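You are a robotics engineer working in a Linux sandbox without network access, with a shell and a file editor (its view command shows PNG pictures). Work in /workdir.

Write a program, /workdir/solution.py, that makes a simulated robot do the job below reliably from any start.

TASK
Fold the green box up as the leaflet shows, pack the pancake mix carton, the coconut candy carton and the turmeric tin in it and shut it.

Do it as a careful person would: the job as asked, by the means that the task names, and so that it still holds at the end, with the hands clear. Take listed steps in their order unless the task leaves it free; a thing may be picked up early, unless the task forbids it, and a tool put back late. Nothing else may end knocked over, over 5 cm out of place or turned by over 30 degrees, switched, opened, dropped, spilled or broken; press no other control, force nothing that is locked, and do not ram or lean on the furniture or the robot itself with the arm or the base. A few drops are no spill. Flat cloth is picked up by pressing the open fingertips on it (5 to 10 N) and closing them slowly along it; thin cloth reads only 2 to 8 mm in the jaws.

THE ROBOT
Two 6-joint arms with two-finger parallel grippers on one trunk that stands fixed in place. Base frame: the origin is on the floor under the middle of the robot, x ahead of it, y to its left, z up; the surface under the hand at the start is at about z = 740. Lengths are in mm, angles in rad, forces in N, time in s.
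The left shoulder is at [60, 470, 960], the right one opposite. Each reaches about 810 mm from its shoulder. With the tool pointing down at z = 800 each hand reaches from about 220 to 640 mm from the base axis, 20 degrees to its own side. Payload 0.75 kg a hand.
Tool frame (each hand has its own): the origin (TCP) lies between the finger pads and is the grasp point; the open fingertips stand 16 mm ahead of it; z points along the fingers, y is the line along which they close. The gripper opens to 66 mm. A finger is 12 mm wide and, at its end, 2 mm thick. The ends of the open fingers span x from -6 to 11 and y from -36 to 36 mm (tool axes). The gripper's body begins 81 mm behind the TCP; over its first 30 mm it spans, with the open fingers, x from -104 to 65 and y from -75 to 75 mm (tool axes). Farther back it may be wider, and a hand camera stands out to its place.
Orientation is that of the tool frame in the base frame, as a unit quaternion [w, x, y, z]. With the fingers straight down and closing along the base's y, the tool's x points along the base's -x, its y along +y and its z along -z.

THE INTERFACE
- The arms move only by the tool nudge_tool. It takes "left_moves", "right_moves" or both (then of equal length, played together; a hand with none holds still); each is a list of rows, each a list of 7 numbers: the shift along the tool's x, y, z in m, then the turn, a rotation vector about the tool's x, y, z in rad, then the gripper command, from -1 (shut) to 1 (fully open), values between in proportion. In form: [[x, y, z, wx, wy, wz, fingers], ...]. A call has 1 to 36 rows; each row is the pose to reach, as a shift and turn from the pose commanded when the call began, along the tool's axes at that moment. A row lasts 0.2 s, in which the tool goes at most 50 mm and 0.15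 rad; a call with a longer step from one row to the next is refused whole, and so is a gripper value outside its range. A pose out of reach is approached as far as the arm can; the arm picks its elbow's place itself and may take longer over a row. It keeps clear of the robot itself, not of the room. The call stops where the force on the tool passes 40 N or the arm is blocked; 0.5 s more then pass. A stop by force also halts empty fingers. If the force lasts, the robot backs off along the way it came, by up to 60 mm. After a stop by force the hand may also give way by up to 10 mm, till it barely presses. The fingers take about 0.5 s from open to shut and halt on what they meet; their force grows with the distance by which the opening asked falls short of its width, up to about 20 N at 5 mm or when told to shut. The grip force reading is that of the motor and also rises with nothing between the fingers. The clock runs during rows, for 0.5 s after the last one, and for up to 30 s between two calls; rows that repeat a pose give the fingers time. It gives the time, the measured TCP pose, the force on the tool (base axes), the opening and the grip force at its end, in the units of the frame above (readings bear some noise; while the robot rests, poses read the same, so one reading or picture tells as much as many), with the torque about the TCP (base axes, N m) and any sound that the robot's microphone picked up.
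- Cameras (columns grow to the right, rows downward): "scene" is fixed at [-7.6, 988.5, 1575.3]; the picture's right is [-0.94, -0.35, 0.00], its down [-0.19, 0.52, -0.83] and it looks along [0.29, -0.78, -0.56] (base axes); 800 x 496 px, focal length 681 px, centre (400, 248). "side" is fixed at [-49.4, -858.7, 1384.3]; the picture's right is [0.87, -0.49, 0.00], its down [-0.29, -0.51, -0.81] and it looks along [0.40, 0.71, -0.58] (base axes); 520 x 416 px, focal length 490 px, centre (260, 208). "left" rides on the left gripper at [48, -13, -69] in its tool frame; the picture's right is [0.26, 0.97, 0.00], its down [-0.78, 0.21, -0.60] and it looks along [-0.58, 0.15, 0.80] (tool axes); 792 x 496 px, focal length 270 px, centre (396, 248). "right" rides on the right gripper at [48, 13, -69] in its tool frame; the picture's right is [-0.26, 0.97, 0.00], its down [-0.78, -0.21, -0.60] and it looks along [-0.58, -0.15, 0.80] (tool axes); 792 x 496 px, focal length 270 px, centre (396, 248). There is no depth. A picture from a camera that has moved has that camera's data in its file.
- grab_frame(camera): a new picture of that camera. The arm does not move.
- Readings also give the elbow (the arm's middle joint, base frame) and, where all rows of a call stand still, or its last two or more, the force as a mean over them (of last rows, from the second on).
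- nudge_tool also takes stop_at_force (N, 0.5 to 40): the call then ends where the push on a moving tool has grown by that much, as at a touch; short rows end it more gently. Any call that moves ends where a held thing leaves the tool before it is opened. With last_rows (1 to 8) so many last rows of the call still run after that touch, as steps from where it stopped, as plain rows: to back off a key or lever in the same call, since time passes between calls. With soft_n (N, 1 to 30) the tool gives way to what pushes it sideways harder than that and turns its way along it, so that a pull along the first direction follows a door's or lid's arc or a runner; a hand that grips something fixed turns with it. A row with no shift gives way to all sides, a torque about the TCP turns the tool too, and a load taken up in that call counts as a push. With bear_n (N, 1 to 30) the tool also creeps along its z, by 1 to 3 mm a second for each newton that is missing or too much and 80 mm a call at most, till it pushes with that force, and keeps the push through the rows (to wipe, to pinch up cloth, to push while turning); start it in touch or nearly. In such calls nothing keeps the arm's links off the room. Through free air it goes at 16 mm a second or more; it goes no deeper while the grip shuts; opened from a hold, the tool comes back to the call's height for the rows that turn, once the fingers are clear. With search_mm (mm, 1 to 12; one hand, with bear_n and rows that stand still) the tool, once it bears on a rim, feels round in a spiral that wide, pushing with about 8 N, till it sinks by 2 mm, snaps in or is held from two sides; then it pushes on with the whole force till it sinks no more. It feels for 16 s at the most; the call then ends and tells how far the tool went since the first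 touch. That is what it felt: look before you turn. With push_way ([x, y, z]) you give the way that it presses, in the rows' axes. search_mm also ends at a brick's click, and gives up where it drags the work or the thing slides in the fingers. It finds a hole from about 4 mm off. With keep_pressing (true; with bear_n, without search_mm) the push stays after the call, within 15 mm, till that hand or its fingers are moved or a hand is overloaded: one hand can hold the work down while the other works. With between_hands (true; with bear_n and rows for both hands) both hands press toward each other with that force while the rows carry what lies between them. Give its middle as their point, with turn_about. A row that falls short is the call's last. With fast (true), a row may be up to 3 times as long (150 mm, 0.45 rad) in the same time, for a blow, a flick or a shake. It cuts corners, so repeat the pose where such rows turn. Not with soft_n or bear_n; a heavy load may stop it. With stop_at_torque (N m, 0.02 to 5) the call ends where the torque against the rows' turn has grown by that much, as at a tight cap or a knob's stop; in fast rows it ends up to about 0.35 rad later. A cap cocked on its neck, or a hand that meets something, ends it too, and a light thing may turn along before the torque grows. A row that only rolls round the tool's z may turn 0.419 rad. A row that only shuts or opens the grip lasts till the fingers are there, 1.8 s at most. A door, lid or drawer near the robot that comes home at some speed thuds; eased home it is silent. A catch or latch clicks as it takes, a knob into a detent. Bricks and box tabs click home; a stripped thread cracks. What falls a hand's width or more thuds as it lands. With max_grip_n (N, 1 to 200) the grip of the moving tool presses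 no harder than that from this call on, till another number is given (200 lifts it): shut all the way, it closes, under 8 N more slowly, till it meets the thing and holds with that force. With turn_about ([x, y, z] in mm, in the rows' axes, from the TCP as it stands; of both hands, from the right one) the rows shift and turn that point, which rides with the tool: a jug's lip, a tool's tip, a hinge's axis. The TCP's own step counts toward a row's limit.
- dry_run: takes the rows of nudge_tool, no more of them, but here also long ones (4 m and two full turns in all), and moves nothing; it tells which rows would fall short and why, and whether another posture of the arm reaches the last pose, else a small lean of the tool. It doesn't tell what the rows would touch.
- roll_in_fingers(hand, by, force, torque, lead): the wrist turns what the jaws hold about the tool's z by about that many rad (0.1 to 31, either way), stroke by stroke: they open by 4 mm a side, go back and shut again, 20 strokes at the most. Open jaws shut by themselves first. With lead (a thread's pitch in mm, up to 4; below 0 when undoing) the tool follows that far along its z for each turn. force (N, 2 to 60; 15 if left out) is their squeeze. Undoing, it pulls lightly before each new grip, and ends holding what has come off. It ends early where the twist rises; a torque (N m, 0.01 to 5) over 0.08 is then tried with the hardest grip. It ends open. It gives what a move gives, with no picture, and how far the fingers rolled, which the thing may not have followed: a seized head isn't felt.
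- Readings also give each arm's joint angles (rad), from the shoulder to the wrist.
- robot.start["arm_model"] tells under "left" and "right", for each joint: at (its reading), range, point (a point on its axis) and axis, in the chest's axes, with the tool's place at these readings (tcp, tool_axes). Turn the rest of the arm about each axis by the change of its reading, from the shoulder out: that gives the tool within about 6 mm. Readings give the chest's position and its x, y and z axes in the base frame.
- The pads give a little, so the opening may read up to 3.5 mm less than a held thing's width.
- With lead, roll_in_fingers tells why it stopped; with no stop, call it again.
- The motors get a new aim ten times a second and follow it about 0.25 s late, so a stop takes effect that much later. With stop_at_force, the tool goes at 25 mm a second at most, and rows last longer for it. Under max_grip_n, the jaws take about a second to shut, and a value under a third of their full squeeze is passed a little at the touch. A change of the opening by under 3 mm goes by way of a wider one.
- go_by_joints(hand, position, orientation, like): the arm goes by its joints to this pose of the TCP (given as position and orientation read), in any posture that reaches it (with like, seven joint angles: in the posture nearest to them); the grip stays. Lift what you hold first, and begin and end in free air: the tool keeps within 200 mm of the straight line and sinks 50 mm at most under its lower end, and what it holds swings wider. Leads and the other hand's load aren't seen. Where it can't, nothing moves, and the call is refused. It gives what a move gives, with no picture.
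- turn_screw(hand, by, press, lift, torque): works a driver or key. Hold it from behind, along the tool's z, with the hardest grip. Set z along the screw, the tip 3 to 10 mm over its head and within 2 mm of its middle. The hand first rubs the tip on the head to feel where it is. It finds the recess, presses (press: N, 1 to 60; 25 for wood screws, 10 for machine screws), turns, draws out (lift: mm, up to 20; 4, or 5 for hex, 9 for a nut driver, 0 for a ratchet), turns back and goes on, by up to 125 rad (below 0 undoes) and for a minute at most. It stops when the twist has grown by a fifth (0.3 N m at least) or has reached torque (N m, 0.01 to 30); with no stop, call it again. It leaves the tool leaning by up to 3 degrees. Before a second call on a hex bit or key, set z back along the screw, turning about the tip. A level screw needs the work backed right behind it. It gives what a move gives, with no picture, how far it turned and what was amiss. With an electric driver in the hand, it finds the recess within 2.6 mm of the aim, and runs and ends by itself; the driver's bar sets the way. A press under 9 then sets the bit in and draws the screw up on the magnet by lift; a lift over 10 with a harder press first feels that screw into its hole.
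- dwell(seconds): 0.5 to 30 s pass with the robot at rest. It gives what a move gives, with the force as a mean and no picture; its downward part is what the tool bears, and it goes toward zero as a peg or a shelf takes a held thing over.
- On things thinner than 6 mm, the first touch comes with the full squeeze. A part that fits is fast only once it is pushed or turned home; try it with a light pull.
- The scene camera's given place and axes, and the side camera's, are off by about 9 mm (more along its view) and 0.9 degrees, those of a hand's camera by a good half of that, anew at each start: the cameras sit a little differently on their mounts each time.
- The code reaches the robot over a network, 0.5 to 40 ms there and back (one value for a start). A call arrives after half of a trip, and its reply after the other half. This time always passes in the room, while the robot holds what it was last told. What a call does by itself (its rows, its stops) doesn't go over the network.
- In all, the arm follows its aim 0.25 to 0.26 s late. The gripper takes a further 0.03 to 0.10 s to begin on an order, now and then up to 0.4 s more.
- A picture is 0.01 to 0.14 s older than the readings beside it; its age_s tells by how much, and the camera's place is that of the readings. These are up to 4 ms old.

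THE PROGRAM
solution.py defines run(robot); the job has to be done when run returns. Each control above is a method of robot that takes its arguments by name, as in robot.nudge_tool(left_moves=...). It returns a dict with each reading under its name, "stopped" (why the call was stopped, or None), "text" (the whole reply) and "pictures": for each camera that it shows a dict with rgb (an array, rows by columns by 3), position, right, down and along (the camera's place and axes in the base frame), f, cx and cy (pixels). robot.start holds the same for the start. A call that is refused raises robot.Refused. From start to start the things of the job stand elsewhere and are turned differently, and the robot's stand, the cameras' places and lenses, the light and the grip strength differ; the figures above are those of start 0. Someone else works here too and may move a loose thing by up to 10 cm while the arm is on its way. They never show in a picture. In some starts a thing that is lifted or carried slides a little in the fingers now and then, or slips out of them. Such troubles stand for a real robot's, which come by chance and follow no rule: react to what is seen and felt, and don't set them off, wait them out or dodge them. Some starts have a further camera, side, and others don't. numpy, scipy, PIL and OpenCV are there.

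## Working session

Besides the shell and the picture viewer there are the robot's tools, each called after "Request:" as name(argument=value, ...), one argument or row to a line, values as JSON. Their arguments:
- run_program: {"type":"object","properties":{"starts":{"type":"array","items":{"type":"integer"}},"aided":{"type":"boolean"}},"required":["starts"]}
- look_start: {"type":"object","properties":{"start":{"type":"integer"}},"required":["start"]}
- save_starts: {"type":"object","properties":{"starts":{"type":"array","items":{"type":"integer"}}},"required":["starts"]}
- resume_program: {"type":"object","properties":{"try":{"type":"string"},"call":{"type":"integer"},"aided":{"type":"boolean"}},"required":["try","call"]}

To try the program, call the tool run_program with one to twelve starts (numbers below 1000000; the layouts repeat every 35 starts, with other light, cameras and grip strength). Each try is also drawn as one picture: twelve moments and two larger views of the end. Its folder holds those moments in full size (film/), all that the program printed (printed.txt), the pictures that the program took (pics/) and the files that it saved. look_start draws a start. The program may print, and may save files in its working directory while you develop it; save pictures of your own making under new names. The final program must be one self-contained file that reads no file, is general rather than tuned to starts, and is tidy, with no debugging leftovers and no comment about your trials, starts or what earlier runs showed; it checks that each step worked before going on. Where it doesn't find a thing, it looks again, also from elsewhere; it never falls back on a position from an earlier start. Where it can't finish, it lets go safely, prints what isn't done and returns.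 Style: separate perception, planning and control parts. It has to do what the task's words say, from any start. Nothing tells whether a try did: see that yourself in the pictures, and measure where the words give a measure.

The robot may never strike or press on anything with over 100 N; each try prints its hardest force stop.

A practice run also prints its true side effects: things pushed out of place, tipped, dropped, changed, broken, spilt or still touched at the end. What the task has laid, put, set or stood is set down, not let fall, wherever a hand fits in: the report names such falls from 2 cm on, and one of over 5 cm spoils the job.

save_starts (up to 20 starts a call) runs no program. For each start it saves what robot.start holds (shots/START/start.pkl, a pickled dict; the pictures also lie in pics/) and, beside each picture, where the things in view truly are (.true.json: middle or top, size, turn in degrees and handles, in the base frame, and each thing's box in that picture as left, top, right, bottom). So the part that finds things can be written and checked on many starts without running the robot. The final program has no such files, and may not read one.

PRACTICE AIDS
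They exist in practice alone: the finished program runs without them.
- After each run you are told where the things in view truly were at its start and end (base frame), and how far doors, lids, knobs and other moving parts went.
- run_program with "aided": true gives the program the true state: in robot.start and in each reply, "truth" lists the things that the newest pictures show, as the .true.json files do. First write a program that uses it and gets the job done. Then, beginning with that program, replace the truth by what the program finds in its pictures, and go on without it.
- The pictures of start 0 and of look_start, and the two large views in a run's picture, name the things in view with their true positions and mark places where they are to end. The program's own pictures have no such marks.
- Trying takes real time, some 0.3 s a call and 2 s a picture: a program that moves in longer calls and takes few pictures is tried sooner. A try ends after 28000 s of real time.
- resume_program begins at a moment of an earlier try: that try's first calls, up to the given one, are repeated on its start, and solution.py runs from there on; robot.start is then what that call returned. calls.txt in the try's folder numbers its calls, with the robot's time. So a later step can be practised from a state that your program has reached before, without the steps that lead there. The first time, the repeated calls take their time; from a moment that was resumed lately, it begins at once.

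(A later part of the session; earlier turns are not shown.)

```bash
cd /workdir; sed -n 380,630p src/c_planning.py; cat tools/t31.py; cat dev/e31.py dev/e32.py
```

```text
        askew = turn(panel.axis * rad(max(EAR_GRIPPED - a, 0))) @ R
        ways.append(Way(frame @ pose(grasp - askew @ TIP, askew), width))
    return ways


def plan_ears(arms, box, end, obstacles):
    """For the two ears at one end: the hand that folds them, its hold on each, and the other hand's on the floor."""
    worker, toward = ("left", 1) if end == "front" else ("right", -1)
    holds, swept = {}, []
    for name in (f"{side} {end} ear" for side in ("near", "far")):
        angles = np.linspace(np.degrees(box.angles[name]), 160, 8)
        options = [(abs(lean - 6) / 10, ear_ways(box, name, lean, flip, angles), (lean, flip))
                   for lean, flip in product((-6, 0, 6, 12, 18), (1, -1))]
        holds[name], balls = best_of(rank(arms[worker], options, [(obstacles, 15, 0)]), "the " + name)
        swept.append(balls)
    spots = [((y / 70) ** 2, apply(box.place, (0, toward * y, CARD))) for y in (20, 45, 70, 120)]
    avoid = [(np.vstack(swept), 25, 0), (standing_balls(box), 10, 0), (obstacles, 15, 0)]
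    pin = best_of(rank(arms[other(worker)], pin_options(arms[other(worker)], spots), avoid), "holding the box")[0]
    return worker, holds, pin


def wall_point(front, curl, radius):
    """A point on the inner wall's outer face, with the front wall and the two creases above it at some degrees."""
    return (polar(-TOP_HINGE - HALF_DEPTH, front) + polar(TOP_HINGE - INNER_HINGE, front + min(0.85 * curl, 90))
            + polar(radius, front + curl, CARD / 2))


def rolling_ways(stance, front, curl):
    """From under the inner wall's edge, one fingertip rolls it over while the other brings the front wall up."""
    def astride(a, b, radius):
        return spanning(stance, wall_point(a, b, 31), polar(radius, a, CARD / 2))

    if curl > 80:
        first = astride(front, curl, 34)
        ways = [Way(first.T, min(first.grip + 20, OPEN)), first]
    else:
        edge = wall_point(front, curl, 51)
        low = max(edge[1] - 19, 5)
        ways = [stance.way(stance.INNER, edge[0] + out, low, -45, 0.0) for out in (10, (low - edge[1]) / 3)]
        ways += [stance.way(stance.INNER, *wall_point(a, b, 31), -45, width)
                 for a, b, width in ((10, 62, 10), (25, 75, 36), (42, 85, 44), (60, 90, 44)) if a > front + 5]
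    return ways + [astride(max(a, front), max(b, curl), radius)
                   for a, b, radius in ((78, 98, 36), (90, 110, 30), (90, 135, 27), (90, 160, 24), (90, 180, 22))]


def plan_front(arms, box, obstacles):
    """The left hand's stance at the front wall, and the right hand's hold on the floor."""
    standing, options = standing_balls(box, family("front")), []
    for lean, flip in product(range(-30, 31, 10), (1, -1)):
        stance = Stance(box, "front", 0, lean, flip)
        ways = [stance.way(stance.OUTER, 118, 0, SCOOP)] + rolling_ways(stance, 0, 40)
        options.append((abs(lean) / 15, ways, stance))
    stance, swept = best_of(rank(arms["left"], options, [(standing, 5, 0), (obstacles, 15, 0)]), "the front wall")
    spots = [((y / 70) ** 2, apply(box.place, (0, y, CARD))) for y in (0, 20, 45, 70)]
    avoid = [(swept, 20, 0), (standing, 10, 0), (obstacles, 15, 0)]
    return stance, best_of(rank(arms["right"], pin_options(arms["right"], spots), avoid), "holding the box")[0]


def good_balls(name, place):
    good = GOODS[name]
    grid = [(x, y, good.size[2] / 2) for x in np.linspace(-1, 1, 6) * (good.size[0] / 2 - 10)
            for y in np.linspace(-1, 1, 3) * (good.size[1] / 2 - 10)]
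    return np.c_[apply(place, grid), np.full(len(grid), 14.0)]


def grasp_in_good(name, spin, lean):
    """The tool's pose in a good's frame: across its width, leaning along its length."""
    R = turn(Z * rad(spin)) @ turn(Y * rad(lean)) @ np.diag([-1.0, 1, -1])
    return pose(Z * (4 + 5 * abs(np.sin(rad(lean)))) - R @ TIP, R)


def plan_carry(arms, name, place, berth, obstacles, walls):
    """The hand that carries a good to a berth, its hold on it, and how the good then lies; or None."""
    good, plans = GOODS[name], []
    for hand in HANDS:
        options = []
        for spin, lean, half in product(range(0, 360, 15 if good.round else 180), (0, 12, -12, 24, -24, 35, -35), (0, 180)):
            hold = grasp_in_good(name, spin, lean)
            end = berth @ pose(rotation=turn(Z * rad(half - spin)))
            ways = [Way(pose(Z * up) @ place @ hold, OPEN) for up in (0, 60)]
            ends = [Way(pose(Z * up) @ end @ hold, good.size[1] + 6) for up in (65, 0)]
            between = [Way(blend(ways[1].T, ends[0].T, share), good.size[1]) for share in (0.33, 0.67)]
            cost = (lean / 20) ** 2 + apart(ways[1].T, ends[0].T)[1] / 3
            options.append((cost, ways + between + ends, (hand, hold, end)))
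        plans += [(cost, *option) for cost, option, _ in rank(arms[hand], options, [(obstacles, 8, 0), (walls, 0, 0)])]
    return best_of(plans, "carrying the " + name) if plans else None


def plan_fetch(arms, name, place, obstacles):
    """The hand that slides a good some way toward the robot by its top, its way point there, and the shift."""
    plans, top = [], apply(place, (0, 0, GOODS[name].size[2]))
    for hand, heading in product(HANDS, (0, 30, -30)):
        shift = 65 * turn(Z * rad(heading)) @ unit((arms[hand].shoulder - top) * (1, 1, 0))
        if gap(np.vstack([good_balls(name, pose(share * shift) @ place) for share in (0.5, 1)]), obstacles) > 15:
            options = pin_options(arms[hand], [(abs(heading) / 20, top)], shift)
            plans += [(cost, hand, way, shift) for cost, way, _ in rank(arms[hand], options, [(obstacles, 10, 0)])]
    return best_of(plans, "reaching the " + name)


def carrying_height(start, end, balls):
    """How far above the table a good has to travel, to pass over what stands between two places."""
    track = np.linspace(start[:2, 3], end[:2, 3], 15)
    near = cdist(balls[:, :2], track).min(axis=1) < 85
    return (balls[near, 2] + balls[near, 3] - TABLE_Z).max(initial=5) + 14


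def leaflet_balls(leaflet):
    """Balls just behind the face of the leaflet, which leans back from its foot."""
    up = unit((193, 0, 265))
    points = [s * up + y * Y + 22 * np.cross(Y, up) for s in range(5, 330, 28) for y in range(-196, 197, 28)]
    return np.c_[apply(leaflet, points), np.full(len(points), 24.0)]


def clear_of_leaflet(box, place, leaflet, margin):
    """The place, drawn toward the robot as far as it takes to keep the box some way off the leaflet."""
    card = card_balls(Box(place, box.angles), PANELS)[:, :3]
    x, y, z = apply(inverse(leaflet), card).T
    excess = (x - 0.73 * z + margin)[np.abs(y) < 210 + margin]
    return pose(-X * max(excess.max(initial=0), 0)) @ place


def in_the_box(name, place, box):
    return np.abs(apply(inverse(box.place) @ place, GOODS[name].foot)[:, :2]).max() < HALF_WIDTH + 2


def in_the_way(name, place, box, target):
    """Whether a good lies where the blank slides on its way to the target, or where the hands work around it."""
    balls = good_balls(name, place)
    x, y = np.abs(apply(inverse(target), balls[:, :3])[:, 0]), apply(inverse(target), balls[:, :3])[:, 1]
    crowding = (x < 195) & (y > -270) & (y < 405) | (x < 100) & (y > -385) & (y < 0)
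    slid = [card_balls(Box(blend(box.place, target, share)), PANELS) for share in np.linspace(0.25, 1, 4)]
    return crowding.any() or gap(balls, np.vstack(slid)) < 3


def free_spot(name, place, box, target, table, table_edge, obstacles):
    """The nearest place out of the way where a good finds room on the table."""
    side, half = np.sign(place[1, 3]), GOODS[name].size[:2] / 2 + 18
    spots = [on_table(x, side * y, 0) for x in range(260, 601, 20) for y in range(400, 581, 20) if x > table_edge + half[0]]
    blank = card_balls(box, PANELS)
    for spot in sorted(spots, key=lambda spot: apart(spot, place)[0]):
        under = table[np.all(np.abs(GRID - spot[:2, 3]) < half, axis=2)]
        balls = good_balls(name, spot)
        if under.mean() > 0.97 and gap(balls, obstacles) > 40 and gap(balls, blank) > 12 \
                and not in_the_way(name, spot, box, target):
            return spot
    raise Failed(f"there is no room to set the {name} aside")


def plan_drag(arms, box, place, table_edge, obstacles):
    """Where each hand presses on the blank's middle line to slide it to a place: the spots and the way points."""
    avoid, plans = [(obstacles, 15, 0), (standing_balls(box), 10, 0)], {}
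    for hand, choices in (("left", (-140, -70, 0)), ("right", (120, 200, 290, 60, 10))):
        found = []
        for k, y in enumerate(choices):
            start, end = (apply(T, (0, y, CARD)) for T in (box.place, place))
            if min(start[0], end[0]) > table_edge + 12 and not (found and found[-1][0] < k):
                found += [(cost + k, y, way) for cost, way, _ in rank(arms[hand], pin_options(arms[hand], [(0, start)], end - start), avoid)]
        plans[hand] = best_of(found, "sliding the blank")
    return plans


def wall_hold(box, depth, width, across=False):
    """The upright left hand at the middle of the double front wall, with its fingertips so far below the top."""
    R = np.array([-Y, -X, -Z] if across else [X, -Y, -Z]).T
    return Way(box.place @ pose((0, -93.2 + 2.5 * across, WALL + CARD - depth) - R @ TIP, R), width)


def lid_point(angle, radius, under=CARD / 2):
    """A point on the lid's outer face, with the back wall and then the lid folded by so many degrees in all."""
    return polar(WALL, min(angle, 90)) + polar(radius, angle, under)


def flap_point(angle, flap, radius, under=CARD / 2):
    return lid_point(angle, FLAP_HINGE - LID_HINGE, 0) + polar(radius, angle + flap, under)


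def spanning(stance, inner, outer, push=(0, 0)):
    """The way point that sets the two fingertips on two points."""
    span = outer - inner
    return stance.way(stance.INNER, *inner, np.degrees(np.arctan2(span[1], span[0])), np.linalg.norm(span), push)


def lifting_ways(stance, flap, angles, width=0.0):
    """The fingers hold the flap and carry the lid up through some angles."""
    return [stance.way(stance.MIDDLE, *(flap_point(a, flap - a / 5, 24, 0) - polar(a / 30, a)),
                       a + flap - a / 5 - 90, width) for a in angles]


def pushing_ways(stance, first):
    """The shut fingers push the lid upright from behind, by its corner."""
    ways = [stance.way(stance.INNER, *(lid_point(a, FLAP_HINGE - LID_HINGE, 3.5) - polar(25, 72)), -45, 0.0, polar(2, a + 90))
            for a in np.linspace(min(first, 65), 70, 6)]
    return ways + [stance.way(stance.INNER, 40, 150, -45, 0.0, (-1, 0))]


def backstop_way(stance, push=0.0):
    """The shut fingers stand against the front wall, low enough for the flap to pass over them."""
    return stance.way(stance.OUTER, -2 * HALF_DEPTH - CARD / 2, 36, 52, 0.0, (push, 0))


def righting_ways(stance):
    """The same fingers go down behind the lid and push the back wall upright: only then do the wings pass over the ears."""
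    return [stance.way(stance.INNER, out, up, -45, 0.0, (-push, 0)) for out, up, push in (
        (38, 85, 1), (54, 48, 0), (52, 28, 0), (36, 31, 3), (18, 36, 5), (1, 41, 6))]


def lowering_ways(stance):
    """From the wall, one fingertip slides up the lid and brings it well down, till the other bears on it over the wall."""
    ways = [stance.way(stance.INNER, out, up, tilt, width, push) for out, up, tilt, width, push in (
        (7, 47, -45, 0.0, (-2, 1)), (6, 62, -45, 0.0, (-2, 2)), (-5, 80, -45, 10.0, (-2, 1)), (-23, 94, -45, 34.0, (-2, 0)),
        (-42, 98, -35, 54.0, (-2, -1)))]
    return ways + [spanning(stance, lid_point(LID_HELD, 60), lid_point(LID_HELD, 6), push) for push in ((-2, -3), (-3, -10))]


def tucking_ways(stance, first):
    """One fingertip holds the lid down while the other folds the flap in and leads it behind the front wall."""
    return [spanning(stance, flap_point(a, flap, radius), lid_point(a, 160), (push, 0)) for a, flap, radius, push in (
        (np.clip(first - 2, 145, 152), 50, 30, 0), (154, 55, 32, 0), (158, 62, 33, 0), (159, 85, 33, 3), (159, 107, 33, 7),
        (166, 107, 32, 7), (171, 105, 22, 7))]


def pressing_ways(stance):
    return [stance.way(stance.OUTER, *lid_point(a, 165), 8, OPEN, (0, -push)) for a, push in ((171, 0), (175, 3), (180, 8), (180, 12))]


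def plan_lid(arms, box, obstacles):
    """The right hand's stances for lifting and for pushing the lid, and the left hand's hold on the box meanwhile."""
    flap, stances, swept = np.degrees(box.angles["flap"]), [], []
    for path in (lambda s: lifting_ways(s, flap, (0, 40, LID_LIFTED)),
                 lambda s: pushing_ways(s, 25)[::3] + righting_ways(s)[2::3] + lowering_ways(s)[-1:]):
        options = [(abs(lean) / 20, path(stance), stance) for lean, flip in product(range(-30, 31, 10), (1, -1))
                   for stance in [Stance(box, "back", 0, lean, flip)]]
        stance, balls = best_of(rank(arms["right"], options, [(obstacles, 15, 0)]), "raising the lid")
        stances.append(stance)
    lid = card_balls(box.folded({"back": rad(55), "lid": rad(55)}), family("lid"))
    avoid = [(lid, 20, 0), (standing_balls(box, family("back")), 5, 0), (obstacles, 15, 0)]
    return *stances, plan_carton_pin(arms, box, avoid)


def plan_carton_pin(arms, box, avoid):
    """How the left hand holds the packed box down by the carton in it."""
    carton = GOODS["pancake mix carton"]
    spots = [((x / 50) ** 2, apply(box.place @ carton.berth, (x, 0, carton.size[2]))) for x in (-45, -25, 0)]
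    return best_of(rank(arms["left"], pin_options(arms["left"], spots), avoid), "holding the box")[0]


def plan_tuck(arms, box, obstacles):
    """The left hand's stance at the front wall, to back it and to tuck the flap in."""
    options = [(abs(lean) / 15, [backstop_way(stance)] + tucking_ways(stance, 0), stance) for lean, flip in product(range(-30, 31, 10), (1, -1))
               for stance in [Stance(box, "back", 0, lean, flip)]]
    return best_of(rank(arms["left"], options, [(obstacles, 15, 0)]), "tucking the flap in")[0]
"see-pickles offline: t31.py run:k ... draws all views with truth (blue) and estimate (red)"
import sys,os,pickle,time; sys.path[:0]=['/workdir','/workdir/tools']; os.environ['MOCK']='1'
import numpy as np, cv2, solution as S, common
def load(run,k):
    run=run if '_' in run else '067_start'+run
    views,cal,e=common.load_views('/workdir/runs/%s/k%03d_see.pkl'%(run,int(k)),vars(S))
    for v in views:
        if v.calibration is None: v.mounted=True
    t=S.Box(*pickle.load(open('/workdir/runs/%s/k%03d_true.pkl'%(run,int(k)),'rb')))
    return views,e,t
def err(b,t,names):
    return '%s %.1f '%(np.round(S.apply(S.inverse(t.place),b.place[:3,3])[:2],1),np.degrees(S.wrap(S.yaw_of(b.place)-S.yaw_of(t.place))))+' '.join('%s %.0f:%+.0f'%(n,np.degrees(t.angles[n]),np.degrees(b.angles[n]-t.angles[n])) for n in names)
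def draw(views,boxes,name='/workdir/tmp/v.png',cols=2,scale=.8):
    ims=[]
    for v in views:
        im=v.rgb.copy()
        for b,c in zip(boxes,((0,80,255),(255,0,0))):
            for n,T in b.frames().items():
                P=S.apply(T,S.CUT_EDGES[n][0]+S.Z*S.CARD/2)
                for u,w in v.project(P[v.local(P)[:,2]>20]):
                    if abs(u)<2000 and abs(w)<2000: cv2.circle(im,(int(round(u*8)),int(round(w*8))),9,c,-1,shift=3)
        ims.append(im)
    cv2.imwrite(name,common.sheet(ims,cols,scale))
if __name__=='__main__':
    views,e,t=load(*sys.argv[1].split(':'))
    g=S.Box(*e['guess']); b=S.track_box(views,g,e['loose'],4 if e['pins'] else 9)
    print(e['loose'],e['pins'],'guess',err(g,t,('back','lid','flap')),'est',err(b,t,e['loose']))
    draw(views,(t,b))
def run(robot):
    resumed=robot.start['t']>5
    J=job(robot,'066_start12') if resumed else Job(Spy(robot)); H=J.hands
    try:
        if resumed:
            J.box=J.box.folded({n:rad(99 if 'wing' in n else 90) for n in PANELS if n not in('floor','back','lid','flap') and J.box.angles[n]==0})
            J.attempt('shut',family('back'),J.shut)
        else:
            mock_job(J,robot) if os.environ.get('MOCK') else J.survey()
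            J.fold_tray(); J.fold_lid(); J.pack_goods(); J.shut_box()
    except Failed as e: say('FAIL',e)
    say('END t%.0f'%H.reply['t'],short(true_box(H)))
_run=run
OVERRIDE[0]=False
def run(robot):
    J=[]; init=Job.__init__
    def keep(s,r): init(s,r); J.append(s)
    Job.__init__=keep
    if os.environ.get('MOCK'):
        Job.survey=lambda s:mock_job(s,robot); globals()['search_lid']=lambda v,b:b
    _run(Spy(robot)); H=J[0].hands
    say('END t%.0f'%H.reply['t'],round(J[0].lid_angle),list(J[0].riding))
```

```bash
cd /workdir; for k in 21 25 27; do python3 tools/t31.py 072_start37:$k; done; python3 tools/t31.py 072_start37:25 >/dev/null; cp tmp/v.png tmp/v37.png; for k in 14 16 18; do python3 tools/t31.py 072_start44:$k; done; python3 tools/t31.py 072_start44:16 > /dev/null; cp tmp/v.png tmp/v44.png; cut -c1-230 runs/072_start44/log.txt | tail -70
```

```text
{'near back ear': (np.float64(-51.0), np.float64(9.0))} ['left'] guess [-0.2  1.9] -0.3 back 0:+0 lid -0:+0 flap 0:+0 est [-0.7  2.3] -0.2 near back ear -29:+31
{'near back ear': (np.float64(-62.13961542176604), np.float64(-2.139615421766038))} ['left'] guess [-2.6  1.3] 0.3 back -0:+0 lid 0:+0 flap 0:+0 est [0.6 2.8] 0.5 near back ear -30:+31
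{'near back ear': (np.float64(-62.945142373331976), np.float64(-2.9451423733319757))} ['left'] guess [2.2 2.7] 0.5 back -0:+0 lid 0:+0 flap 0:+0 est [0.8 3.4] 0.5 near back ear -30:+31
{'near side': (30, 111)} ['right'] guess [ 1.1 -0.2] -0.8 back 0:+0 lid -0:+0 flap 0:+0 est [ 1.2 -0.5] -0.9 near side 44:+30
{'near side': (30, 111)} ['right'] guess [ 0.4 -0.5] -0.7 back 0:-0 lid 0:+0 flap 0:+0 est [ 0.9 -0.6] -0.7 near side 43:+30
{'near side': (30, 111)} ['right'] guess [0.6 0.5] -0.6 back 0:+0 lid 0:+0 flap 0:+0 est [0.8 0.3] -0.7 near side 43:+29
  misfit 0.001
  SEE k9  [-0.9  0.8] -0.5 
STATE t240 [388.  15.] 170 {'fs': 92, 'ffe': -21, 'fbe': -21}
  plan the near side 13.8
== near side left -76 30 1 pin [-120.    1.    1.] [ 0.1   0.64 -0.77]
  misfit 0.001
  SEE k10  [ 0.8 -0.3] -0.5 
  caught [387.  15.] 170 fs=90 ffe=-25 fbe=-21 tip [48.1 -3.7] w51 [11. 17.] [ 4.  2. 23.]
  levered [388.  14.] 169 ns=10 nfe=38 fs=90 ffe=-25 fbe=-21 tip [44.2 25.1] w41 [13.  2.] [ 3. -0. 23.]
  misfit 0.001
  SEE k11  [-0.4  0.8] -0.2 ns -0:-2 nfe 13:-4
  caught [389.  14.] 169 nfe=13 fs=90 ffe=-25 fbe=-21 tip [48.6 -3.8] w52 [11. 16.] [ 3.  1. 23.]
  levered [388.  13.] 169 ns=14 nfe=79 fs=90 ffe=-25 fbe=-21 tip [ 2.6 51.3] w32 [ 1. -2.] [ 2. -1. 23.]
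  misfit 0.002
  SEE k12  [-0.1 -0.4] -0.3 ns 14:-2 nfe 40:+4
  deep [391.  13.] 170 ns=14 nfe=40 fs=90 ffe=-25 fbe=-20 tip [48.2  1.6] w42 [8. 2.] [ 2.  0. 23.]
  raised [391.  13.] 170 ns=78 nfe=40 fs=90 ffe=-25 fbe=-20 tip [ 8.8 42.3] w27 [ 5. -4.] [ 2. -1. 23.]
  misfit 0.001
  SEE k13  [ 1.1 -0.2] -0.8 ns 80:+3
  swept [391.  13.] 170 ns=44 nfe=9 fs=90 ffe=-24 fbe=-20 tip [ 8.7 45.2] w48 [-3. -2.] [ 2. -0. 23.]
  back [391.  13.] 170 ns=44 nfe=9 fs=90 ffe=-24 fbe=-20 tip [-1.2 39.6] w48 [3. 1.] [ 3. -1. 23.]
over tip [-31.2  30.9] r,u -1.4 43.9 F [2. 1.] ang 43.5 [-0.  1.]
down tip [-32.3  19.4] r,u -10.1 36.3 F [2. 1.] ang 43.5 [-0.  1.]
down tip [-34.   16.3] r,u -13.4 35.2 F [2. 2.] ang 43.5 [-0.  1.]
held tip [-35.1  16.5] r,u -14.1 36.2 F [2. 1.] ang 43.5 [-0.  1.]
done tip [12.2 78.3] r,u 62.8 48.4 F [-0. -2.] ang 43.5 [-0.  1.]
  misfit 0.002
  SEE k14 BAD [ 1.2 -0.6] -0.8 ns 44:+29 ~nfe 9:-30 ~nbe 0:-21
STATE t372 [389.  13.] 170 {'ns': 73, 'nfe': -21, 'nbe': -21, 'fs': 92, 'ffe': -21, 'fbe': -21}
  plan the near side 13.7
== near side left -76 30 1 pin [-120.    1.    1.] [ 0.1   0.64 -0.77]
  misfit 0.001
  SEE k15  [ 0.4 -0.5] -0.7 ~ns 44:+29 ~nfe 10:-30 ~nbe 0:-21
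  swept [390.  13.] 170 ns=43 nfe=10 fs=90 ffe=-24 fbe=-20 tip [ 8.6 45.5] w48 [-2. -1.] [ 1.  0. 21.]
  back [390.  13.] 170 ns=43 nfe=10 fs=90 ffe=-24 fbe=-20 tip [-1.2 39.9] w48 [3. 1.] [ 1. -1. 21.]
over tip [-31.7  30.7] r,u -1.9 44.1 F [2. 1.] ang 43.4 [0. 2.]
down tip [-34.2  19.6] r,u -11.3 37.7 F [1. 1.] ang 43.4 [0. 2.]
down tip [-35.2  15.5] r,u -14.9 35.5 F [2. 1.] ang 43.4 [0. 2.]
held tip [-36.5  15.7] r,u -15.7 36.5 F [-0.  1.] ang 43.4 [0. 2.]
done tip [12.3 78.4] r,u 62.8 48.5 F [-0. -2.] ang 43.4 [0. 2.]
  misfit 0.002
  SEE k16 BAD [ 0.8 -0.6] -0.7 ns 43:+30 ~nfe 10:-30 ~nbe 0:-21
STATE t417 [389.  13.] 170 {'ns': 73, 'nfe': -21, 'nbe': -21, 'fs': 92, 'ffe': -21, 'fbe': -21}
  plan the near side 13.7
== near side left -76 30 1 pin [-120.    1.    1.] [ 0.1   0.64 -0.77]
  misfit 0.001
  SEE k17  [ 0.8 -0.5] -0.6 ~ns 43:+30 ~nfe 10:-30 ~nbe 0:-21
  swept [390.  13.] 170 ns=43 nfe=10 fs=90 ffe=-24 fbe=-20 tip [ 9.5 44.9] w47 [-2. -1.] [ 1. -0. 22.]
  back [390.  13.] 170 ns=43 nfe=10 fs=90 ffe=-24 fbe=-20 tip [-1.9 39.9] w47 [2. 1.] [ 1. -0. 21.]
over tip [-31.7  30.9] r,u -1.8 44.2 F [4. 1.] ang 43.4 [0. 2.]
down tip [-32.2  18.9] r,u -10.4 35.8 F [2. 2.] ang 43.4 [0. 2.]
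down tip [-33.7  17. ] r,u -12.8 35.6 F [2. 1.] ang 43.4 [0. 2.]
held tip [-35.2  17.3] r,u -13.7 36.7 F [1. 1.] ang 43.4 [0. 1.]
done tip [11.9 78.3] r,u 62.5 48.7 F [-0. -2.] ang 43.4 [0. 1.]
  misfit 0.002
  SEE k18 BAD [1.3 0.3] -0.7 ns 43:+29 ~nfe 10:-31 ~nbe 0:-21
STATE t462 [388.  13.] 170 {'ns': 72, 'nfe': -21, 'nbe': -21, 'fs': 92, 'ffe': -21, 'fbe': -21}
Traceback (most recent call last):
  File "solution.py", line 2485, in run
    stages[name]()
    ~~~~~~~~~~~~^^
  File "solution.py", line 2443, in fold_tray
    self.achieve("folding the " + name, {name: 87}, (self.drag, 390, 15, 172, margin), self.fold_over, name, 158, 5)
    ~~~~~~~~~~~~^^^^^^^^^^^^^^^^^^^^^^^^^^^^^^^^^^^^^^^^^^^^^^^^^^^^^^^^^^^^^^^^^^^^^^^^^^^^^^^^^^^^^^^^^^^^^^^^^^^^
  File "solution.py", line 2438, in achieve
    raise Failed(f"{what} did not work")
<run_path>.Failed: folding the near side did not work

Stopped, since folding the near side did not work. Not done: folding the tray, creasing the lid, packing the goods, shutting the box.
END t465 0 []
```

View /workdir/tmp/v37.png

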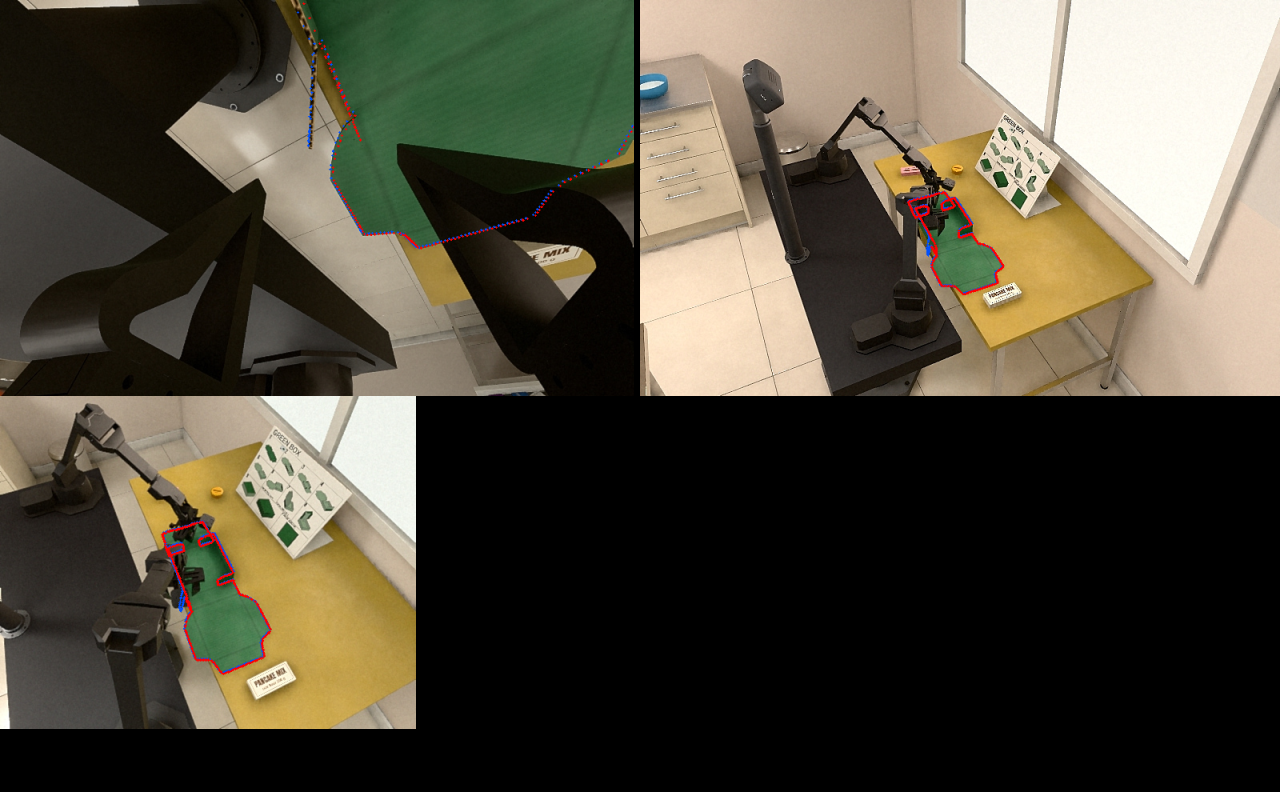

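View /workdir/tmp/v44.png

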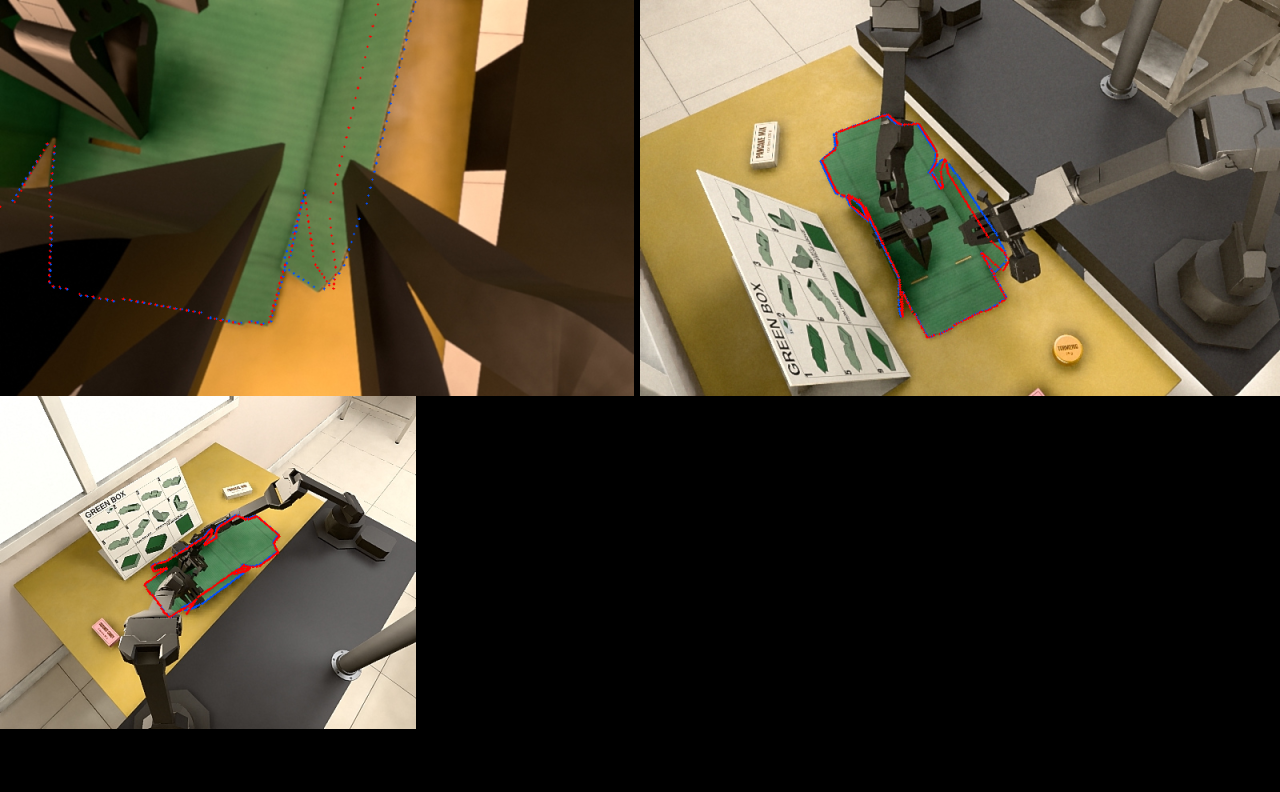

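```bash
cd /workdir; sed -n 150,380p src/c_planning.py
```

```text
    best = []
    for cost, ways, option in sorted(options, key=lambda o: o[0]):
        limit = best[-1][0] if len(best) == count else 40.0
        if cost >= limit:
            break
        swept = sweep(arm, ways)
        if swept and cost + swept[0] < limit:
            cost, balls = cost + swept[0], swept[1]
            for obstacle, wanted, touching in avoid:
                if cost < limit:
                    cost += tightness(gap(balls[:, TIP_BALLS * touching:].reshape(-1, 4), obstacle), wanted)
            if cost < limit:
                best = sorted(best + [(cost, option, balls.reshape(-1, 4))], key=lambda o: o[0])[:count]
    return best


def best_of(plans, what):
    """Of plans (cost, ...), the cheapest, without its cost."""
    if not plans:
        raise Failed(f"no arm posture was found for {what}")
    plan = min(plans, key=lambda p: p[0])
    print("  plan", what, round(plan[0], 1))  # DEBUG
    return plan[1:]


def looking_pose(side, x, y, z, ahead, inward, roll):
    """A hand's pose for a picture: its fingers lean ahead and inward, and its camera is rolled inward."""
    along = unit((ahead, -inward * side, -1))
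    toward = np.array([-np.cos(roll), np.sin(roll) * side, 0])
    toward = unit(toward - along * (toward @ along))
    return pose((x, y * side, z), np.array([toward, np.cross(along, toward), along]).T)


HIGH_LOOKS = [(380, 300, 980, 0.6, 0.0, 0.0), (330, 360, 980, 0.12, 0.0, 0.0)]
INNER_LOOKS = [(330, 40, 860, 0.3, 0.5, 1.2), (440, 50, 825, 0.5, 0.5, 2.2), (310, 20, 825, 0.1, 0.7, -0.4),
               (400, 70, 815, 0.2, 0.3, -1.3)]
OUTER_LOOKS = [(400, 300, 835, 0.0, 0.1, 1.5), (440, 310, 815, 0.4, -0.1, 1.9), (350, 280, 820, -0.1, 0.7, 1.2),
               (320, 290, 880, 0.3, 0.6, 0.5)]


def plan_route(arm, start, end, width, obstacles):
    """Joint angles that lead from start to end around some balls, and the least distance on the way."""
    def distance(q):
        balls = arm_balls(arm, q, width)
        return min(gap(balls, obstacles), room_gap(arm.tool(q)) + 10, (balls[:, 2] - balls[:, 3]).min() - TABLE_Z - 12)

    def aside(q, rise, back):
        T = arm.tool(q)
        return arm.joints(pose(rise * Z + back * unit((arm.shoulder - T[:3, 3]) * (1, 1, 0))) @ T, q)

    wanted = min(28.0, distance(start) - 1, distance(end) - 1)
    best = (-np.inf, None)
    for rise, back in sorted(product((0, 45, 90, 150, 220), (0, 50, 110, 190)), key=sum):
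        corners = [start, aside(start, rise, back), aside(end, rise, back), end]
        corners = [q for q in corners if q is not None]
        path = [a + (b - a) * share for a, b in zip(corners, corners[1:]) if np.abs(b - a).max() > 1e-4
                for share in np.linspace(0, 1, int(np.abs((b - a) / ROW_TURNS).max()) + 2)[1:]] or [end]
        least = min(map(distance, path))
        if least >= wanted:
            return path, np.inf
        best = max(best, (least, path), key=lambda b: b[0])
    return best[::-1]


def leaning(arm, point, tilt, heading=0.0, spin=0.0):
    """A tool orientation that leans toward the arm's shoulder, or by heading degrees beside it."""
    toward = turn(Z * rad(heading)) @ unit((arm.shoulder - point) * (1, 1, 0))
    upright = np.array([toward, np.cross(-Z, toward), -Z]).T
    return turn(np.cross(Z, toward) * rad(tilt)) @ upright @ turn(Z * rad(spin))


def fingertips(point, R, width=0.0):
    """The way point that sets the lowest corner of the fingertips on a point."""
    corners = TIP + np.array([(x, y, 0) for x in (-TIP_HALF, 0, TIP_HALF) for y in (-width / 2 - 1, 0, width / 2 + 1)])
    heights = corners @ R[2]
    tip = corners[heights < heights.min() + 0.3].mean(axis=0)
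    return Way(pose(point - R @ tip, R), width, at=tip)


def pin_options(arm, spots, shift=(0, 0, 0)):
    """Ways in which the shut fingertips may press on one of the spots (cost, point), and drag it by a shift."""
    options = []
    for (cost, point), tilt, heading, spin in product(spots, (10, 20, 30, 40, 48), (-50, -25, 0, 25, 50), (0, 90, -90)):
        way = fingertips(point, leaning(arm, point, tilt, heading, spin))
        ways = [way, way.shifted(shift)] if np.any(shift) else [way]
        options.append((cost + (tilt / 30) ** 2 + abs(heading) / 60 + abs(spin) / 200, ways, way))
    return options


def standing_balls(box, without=()):
    """Balls on the panels that do not lie flat."""
    return card_balls(box, [n for n, T in box.frames().items() if T[2, 2] < 0.985 and n not in without])


def plan_glance(arm, box, stance, obstacles):
    """A way point from which the hand's camera sees a panel's free edge slantwise, or None."""
    stance = Stance(Box(box.place), stance.name, stance.along, stance.lean, stance.flip)
    out, _, up = apply(inverse(stance.frame), card_balls(box, family(stance.name))[:, :3]).max(axis=0)
    options = [((105 - abs(aside)) / 12 + rise / 50, [way], way) for aside, rise in product((-105, -85, -65, 65, 85, 105), (45, 70))
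               for way in [stance.way(stance.MIDDLE, out + aside, up + rise, 0)]]
    best = rank(arm, options, [(obstacles, 30, 0)])
    return best[0][1] if best and best[0][0] < 12 else None


def holding_way(stance, angle, up, inward=0.0):
    """The outer finger, told to shut, bears on the edge of a panel at some degrees, with its tip so high."""
    way = stance.way(stance.OUTER, stance.edge(angle)[0] + 5 - inward, up, SCOOP, push=polar(-2, angle))
    return Way(way.T, 0.0, way.push, way.at)


def edge_way(stance, angle, radius, above, width):
    """The same hold on a panel's edge, but with the hand turning along with the panel."""
    way = stance.way(stance.OUTER, *polar(radius, angle, -above), SCOOP + angle, width, polar(-2, angle))
    return Way(way.T, 0.0, way.push, way.at)


def bending_ways(stance, angles):
    """The outer fingertip lies under the lid's end, at some angles."""
    return [stance.way(stance.OUTER, *polar(stance.length - 24, a, 9 - a / 14), RAMP + a / 4) for a in angles]


def levering_ways(stance, low, steps):
    """The outer finger, told to shut, carries an ear up by its outer edge, and then the side by that ear.

    Each step gives the side's and the ear's degrees.
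    """
    ways = []
    for side, ear in steps:
        along, above = polar(EAR_LEVER, ear)
        out, up = polar(stance.length, side, -above)
        shift = stance.frame[:3, 1] * np.sign(stance.along) * (along - EAR_LEVER)
        way = stance.way(stance.OUTER, out + 1 - side / 8, up + low, SCOOP).shifted(shift, -2 * stance.frame[:3, 0])
        ways.append(Way(way.T, 0.0, way.push, way.at))
    return ways


def over_ways(stance, angles):
    """The outer fingertip pushes a raised panel over through some angles."""
    return [stance.way(stance.OUTER, *polar(stance.length - 10, a, CARD / 2), SCOOP / 2, AJAR, polar(5, a + 90))
            for a in angles]


def sweeping_ways(stance, rolls):
    """The outer fingertip holds a side upright while the wrist rolls by some degrees, so that the other finger sweeps the ear outward."""
    R = stance.way(stance.OUTER, 0, 0, 0).T[:3, :3]
    inward, endward = -stance.frame[:3, 0], stance.frame[:3, 1] * np.sign(stance.along)
    sense, tip = np.sign(np.cross(inward, endward) @ R[:, 2]), TIP + Y * stance.flip * 24
    ways = []
    for roll in rolls:
        rolled = R @ turn(Z * sense * rad(roll))
        point = apply(stance.frame, (5 + 6 * np.sin(rad(roll)), 0, stance.length - 12))
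        ways.append(Way(pose(point - rolled @ tip, rolled), 48.0, 4 * inward, tip))
    return ways


def ear_stance(box, stance):
    """Of a stance near one end of a side, the like one at that end's ear."""
    return Stance(box, stance.name, np.sign(stance.along) * (EAR_HINGE + EAR_LEVER), stance.lean, stance.flip)


def plan_fold(arms, box, name, final, obstacles):
    """Which hand folds a panel over, its stance, and how the other holds the panel's parent down."""
    standing = standing_balls(box, family(name))
    moving = np.vstack([card_balls(box.folded({name: rad(a)}), family(name)) for a in np.linspace(45, final, 4)])
    plans, eared = [], "side" in name
    for worker in HANDS:
        options = []
        for along, lean, flip in product((-76, 76) if eared else (-35, 0, 35), range(-40, 41, 10), (1, -1)):
            if eared and along * lean > 0:
                continue
            stance = Stance(box, name, along, lean, flip)
            ways = [stance.way(stance.OUTER, stance.length + 8, up, SCOOP) for up in (-CARD / 2, 60)]
            ways += over_ways(stance, (90, final))
            if eared:
                ways = levering_ways(ear_stance(box, stance), 0, LEVER_STEPS[::10]) + ways + sweeping_ways(stance, (45, 90))
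            options.append(((lean / 18) ** 2 + abs(along) / 150, ways, stance))
        for cost, stance, swept in rank(arms[worker], options, [(standing, 8, 0), (obstacles, 15, 0)], 8):
            line = 14 * np.sign(stance.along) * eared
            spots = [((v / 12) ** 2 + (out + 70) ** 2 / 700, apply(stance.frame, (out, line + v, CARD / 2)))
                     for out in (-75, -90, -105, -120) for v in (-15, 0, 15) if not eared or v * line <= 0]
            avoid = [(swept, 24, 0), (moving, 10, 0), (standing, 10, 0), (obstacles, 15, 0)]
            for more, pin, _ in rank(arms[other(worker)], pin_options(arms[other(worker)], spots), avoid):
                plans.append((cost + more, worker, stance, pin))
    return best_of(plans, "the " + name)


def plan_pin(arm, box, spots, avoid):
    """How a hand best presses on one of some spots of the flat blank, the first of them for choice."""
    spots = [(k / 2, apply(box.place, (x, y, CARD))) for k, (x, y) in enumerate(spots)]
    return best_of(rank(arm, pin_options(arm, spots), avoid), "holding the box")[0]


def plan_precrease(arms, box, name, obstacles):
    """The right hand's stance at the lid's end of the blank, to fold the lid up."""
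    options = [(abs(lean) / 15 + abs(along) / 40, [holding_way(stance, 0, 0), edge_way(stance, 23, stance.length + 14, 0, OPEN)]
                + bending_ways(stance, (0, 40, LID_SET)), stance)
               for along, lean, flip in product((0, -40, 40), range(-30, 31, 10), (1, -1))
               for stance in [Stance(box, name, along, lean, flip)]]
    return best_of(rank(arms["right"], options, [(obstacles, 8, 0)]), "lifting the lid")


def pinching_ways(box, name, lean, flip, angles, width=0.0):
    """The fingers pinch a wing or the flap of the raised lid from the lid's end, while it and the lid stand at some angles."""
    side = PANELS[name].outward[0]
    along = turn(Z * rad(-lean * (side or 1))) @ -Y
    R = np.array([np.cross(flip * Z, along), flip * Z, along]).T
    grasp = np.array([107 * side, 295 if side else FLAP_HINGE + 16, CARD / 2])
    return [Way(box.folded({name: rad(a), "lid": rad(lid)}).frames()[name] @ pose(grasp - R @ TIP, R), width) for a, lid in angles]


def plan_pinch(arms, box, name, angles, obstacles):
    """The right hand's hold on a wing or the flap, to turn it through some angles."""
    options = [(abs(lean - 15 * (name != "flap")) / 10, pinching_ways(box, name, lean, flip, angles), (lean, flip))
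               for lean, flip in product((0, 20, -20) if name == "flap" else (8, 15, 22), (1, -1))]
    return best_of(rank(arms["right"], options, [(obstacles, 12, 0)]), "the " + name)[0]


def ear_ways(box, name, lean, flip, angles, width=0.0):
    """The fingers hold an ear from above, leaning toward its crease, while it stands at some angles.

    The wrist cannot roll all the way with it, so they stand askew of an ear that points far outward.
    """
    panel, ways = PANELS[name], []
    upward = np.sign(panel.pivot[0]) * X
    along = -np.cos(rad(lean)) * upward + np.sin(rad(lean)) * panel.outward
    R = np.array([np.cross(flip * Z, along), flip * Z, along]).T
    grasp = panel.pivot + 45 * panel.outward + 4 * upward
    for a in angles:
        side = np.interp(a, (angles[0], angles[0] + 40), (min(box.angles[panel.parent], rad(93)), rad(90)))
        frame = box.folded({name: rad(a), panel.parent: side}).frames()[name]
        askew = turn(panel.axis * rad(max(EAR_GRIPPED - a, 0))) @ R
```

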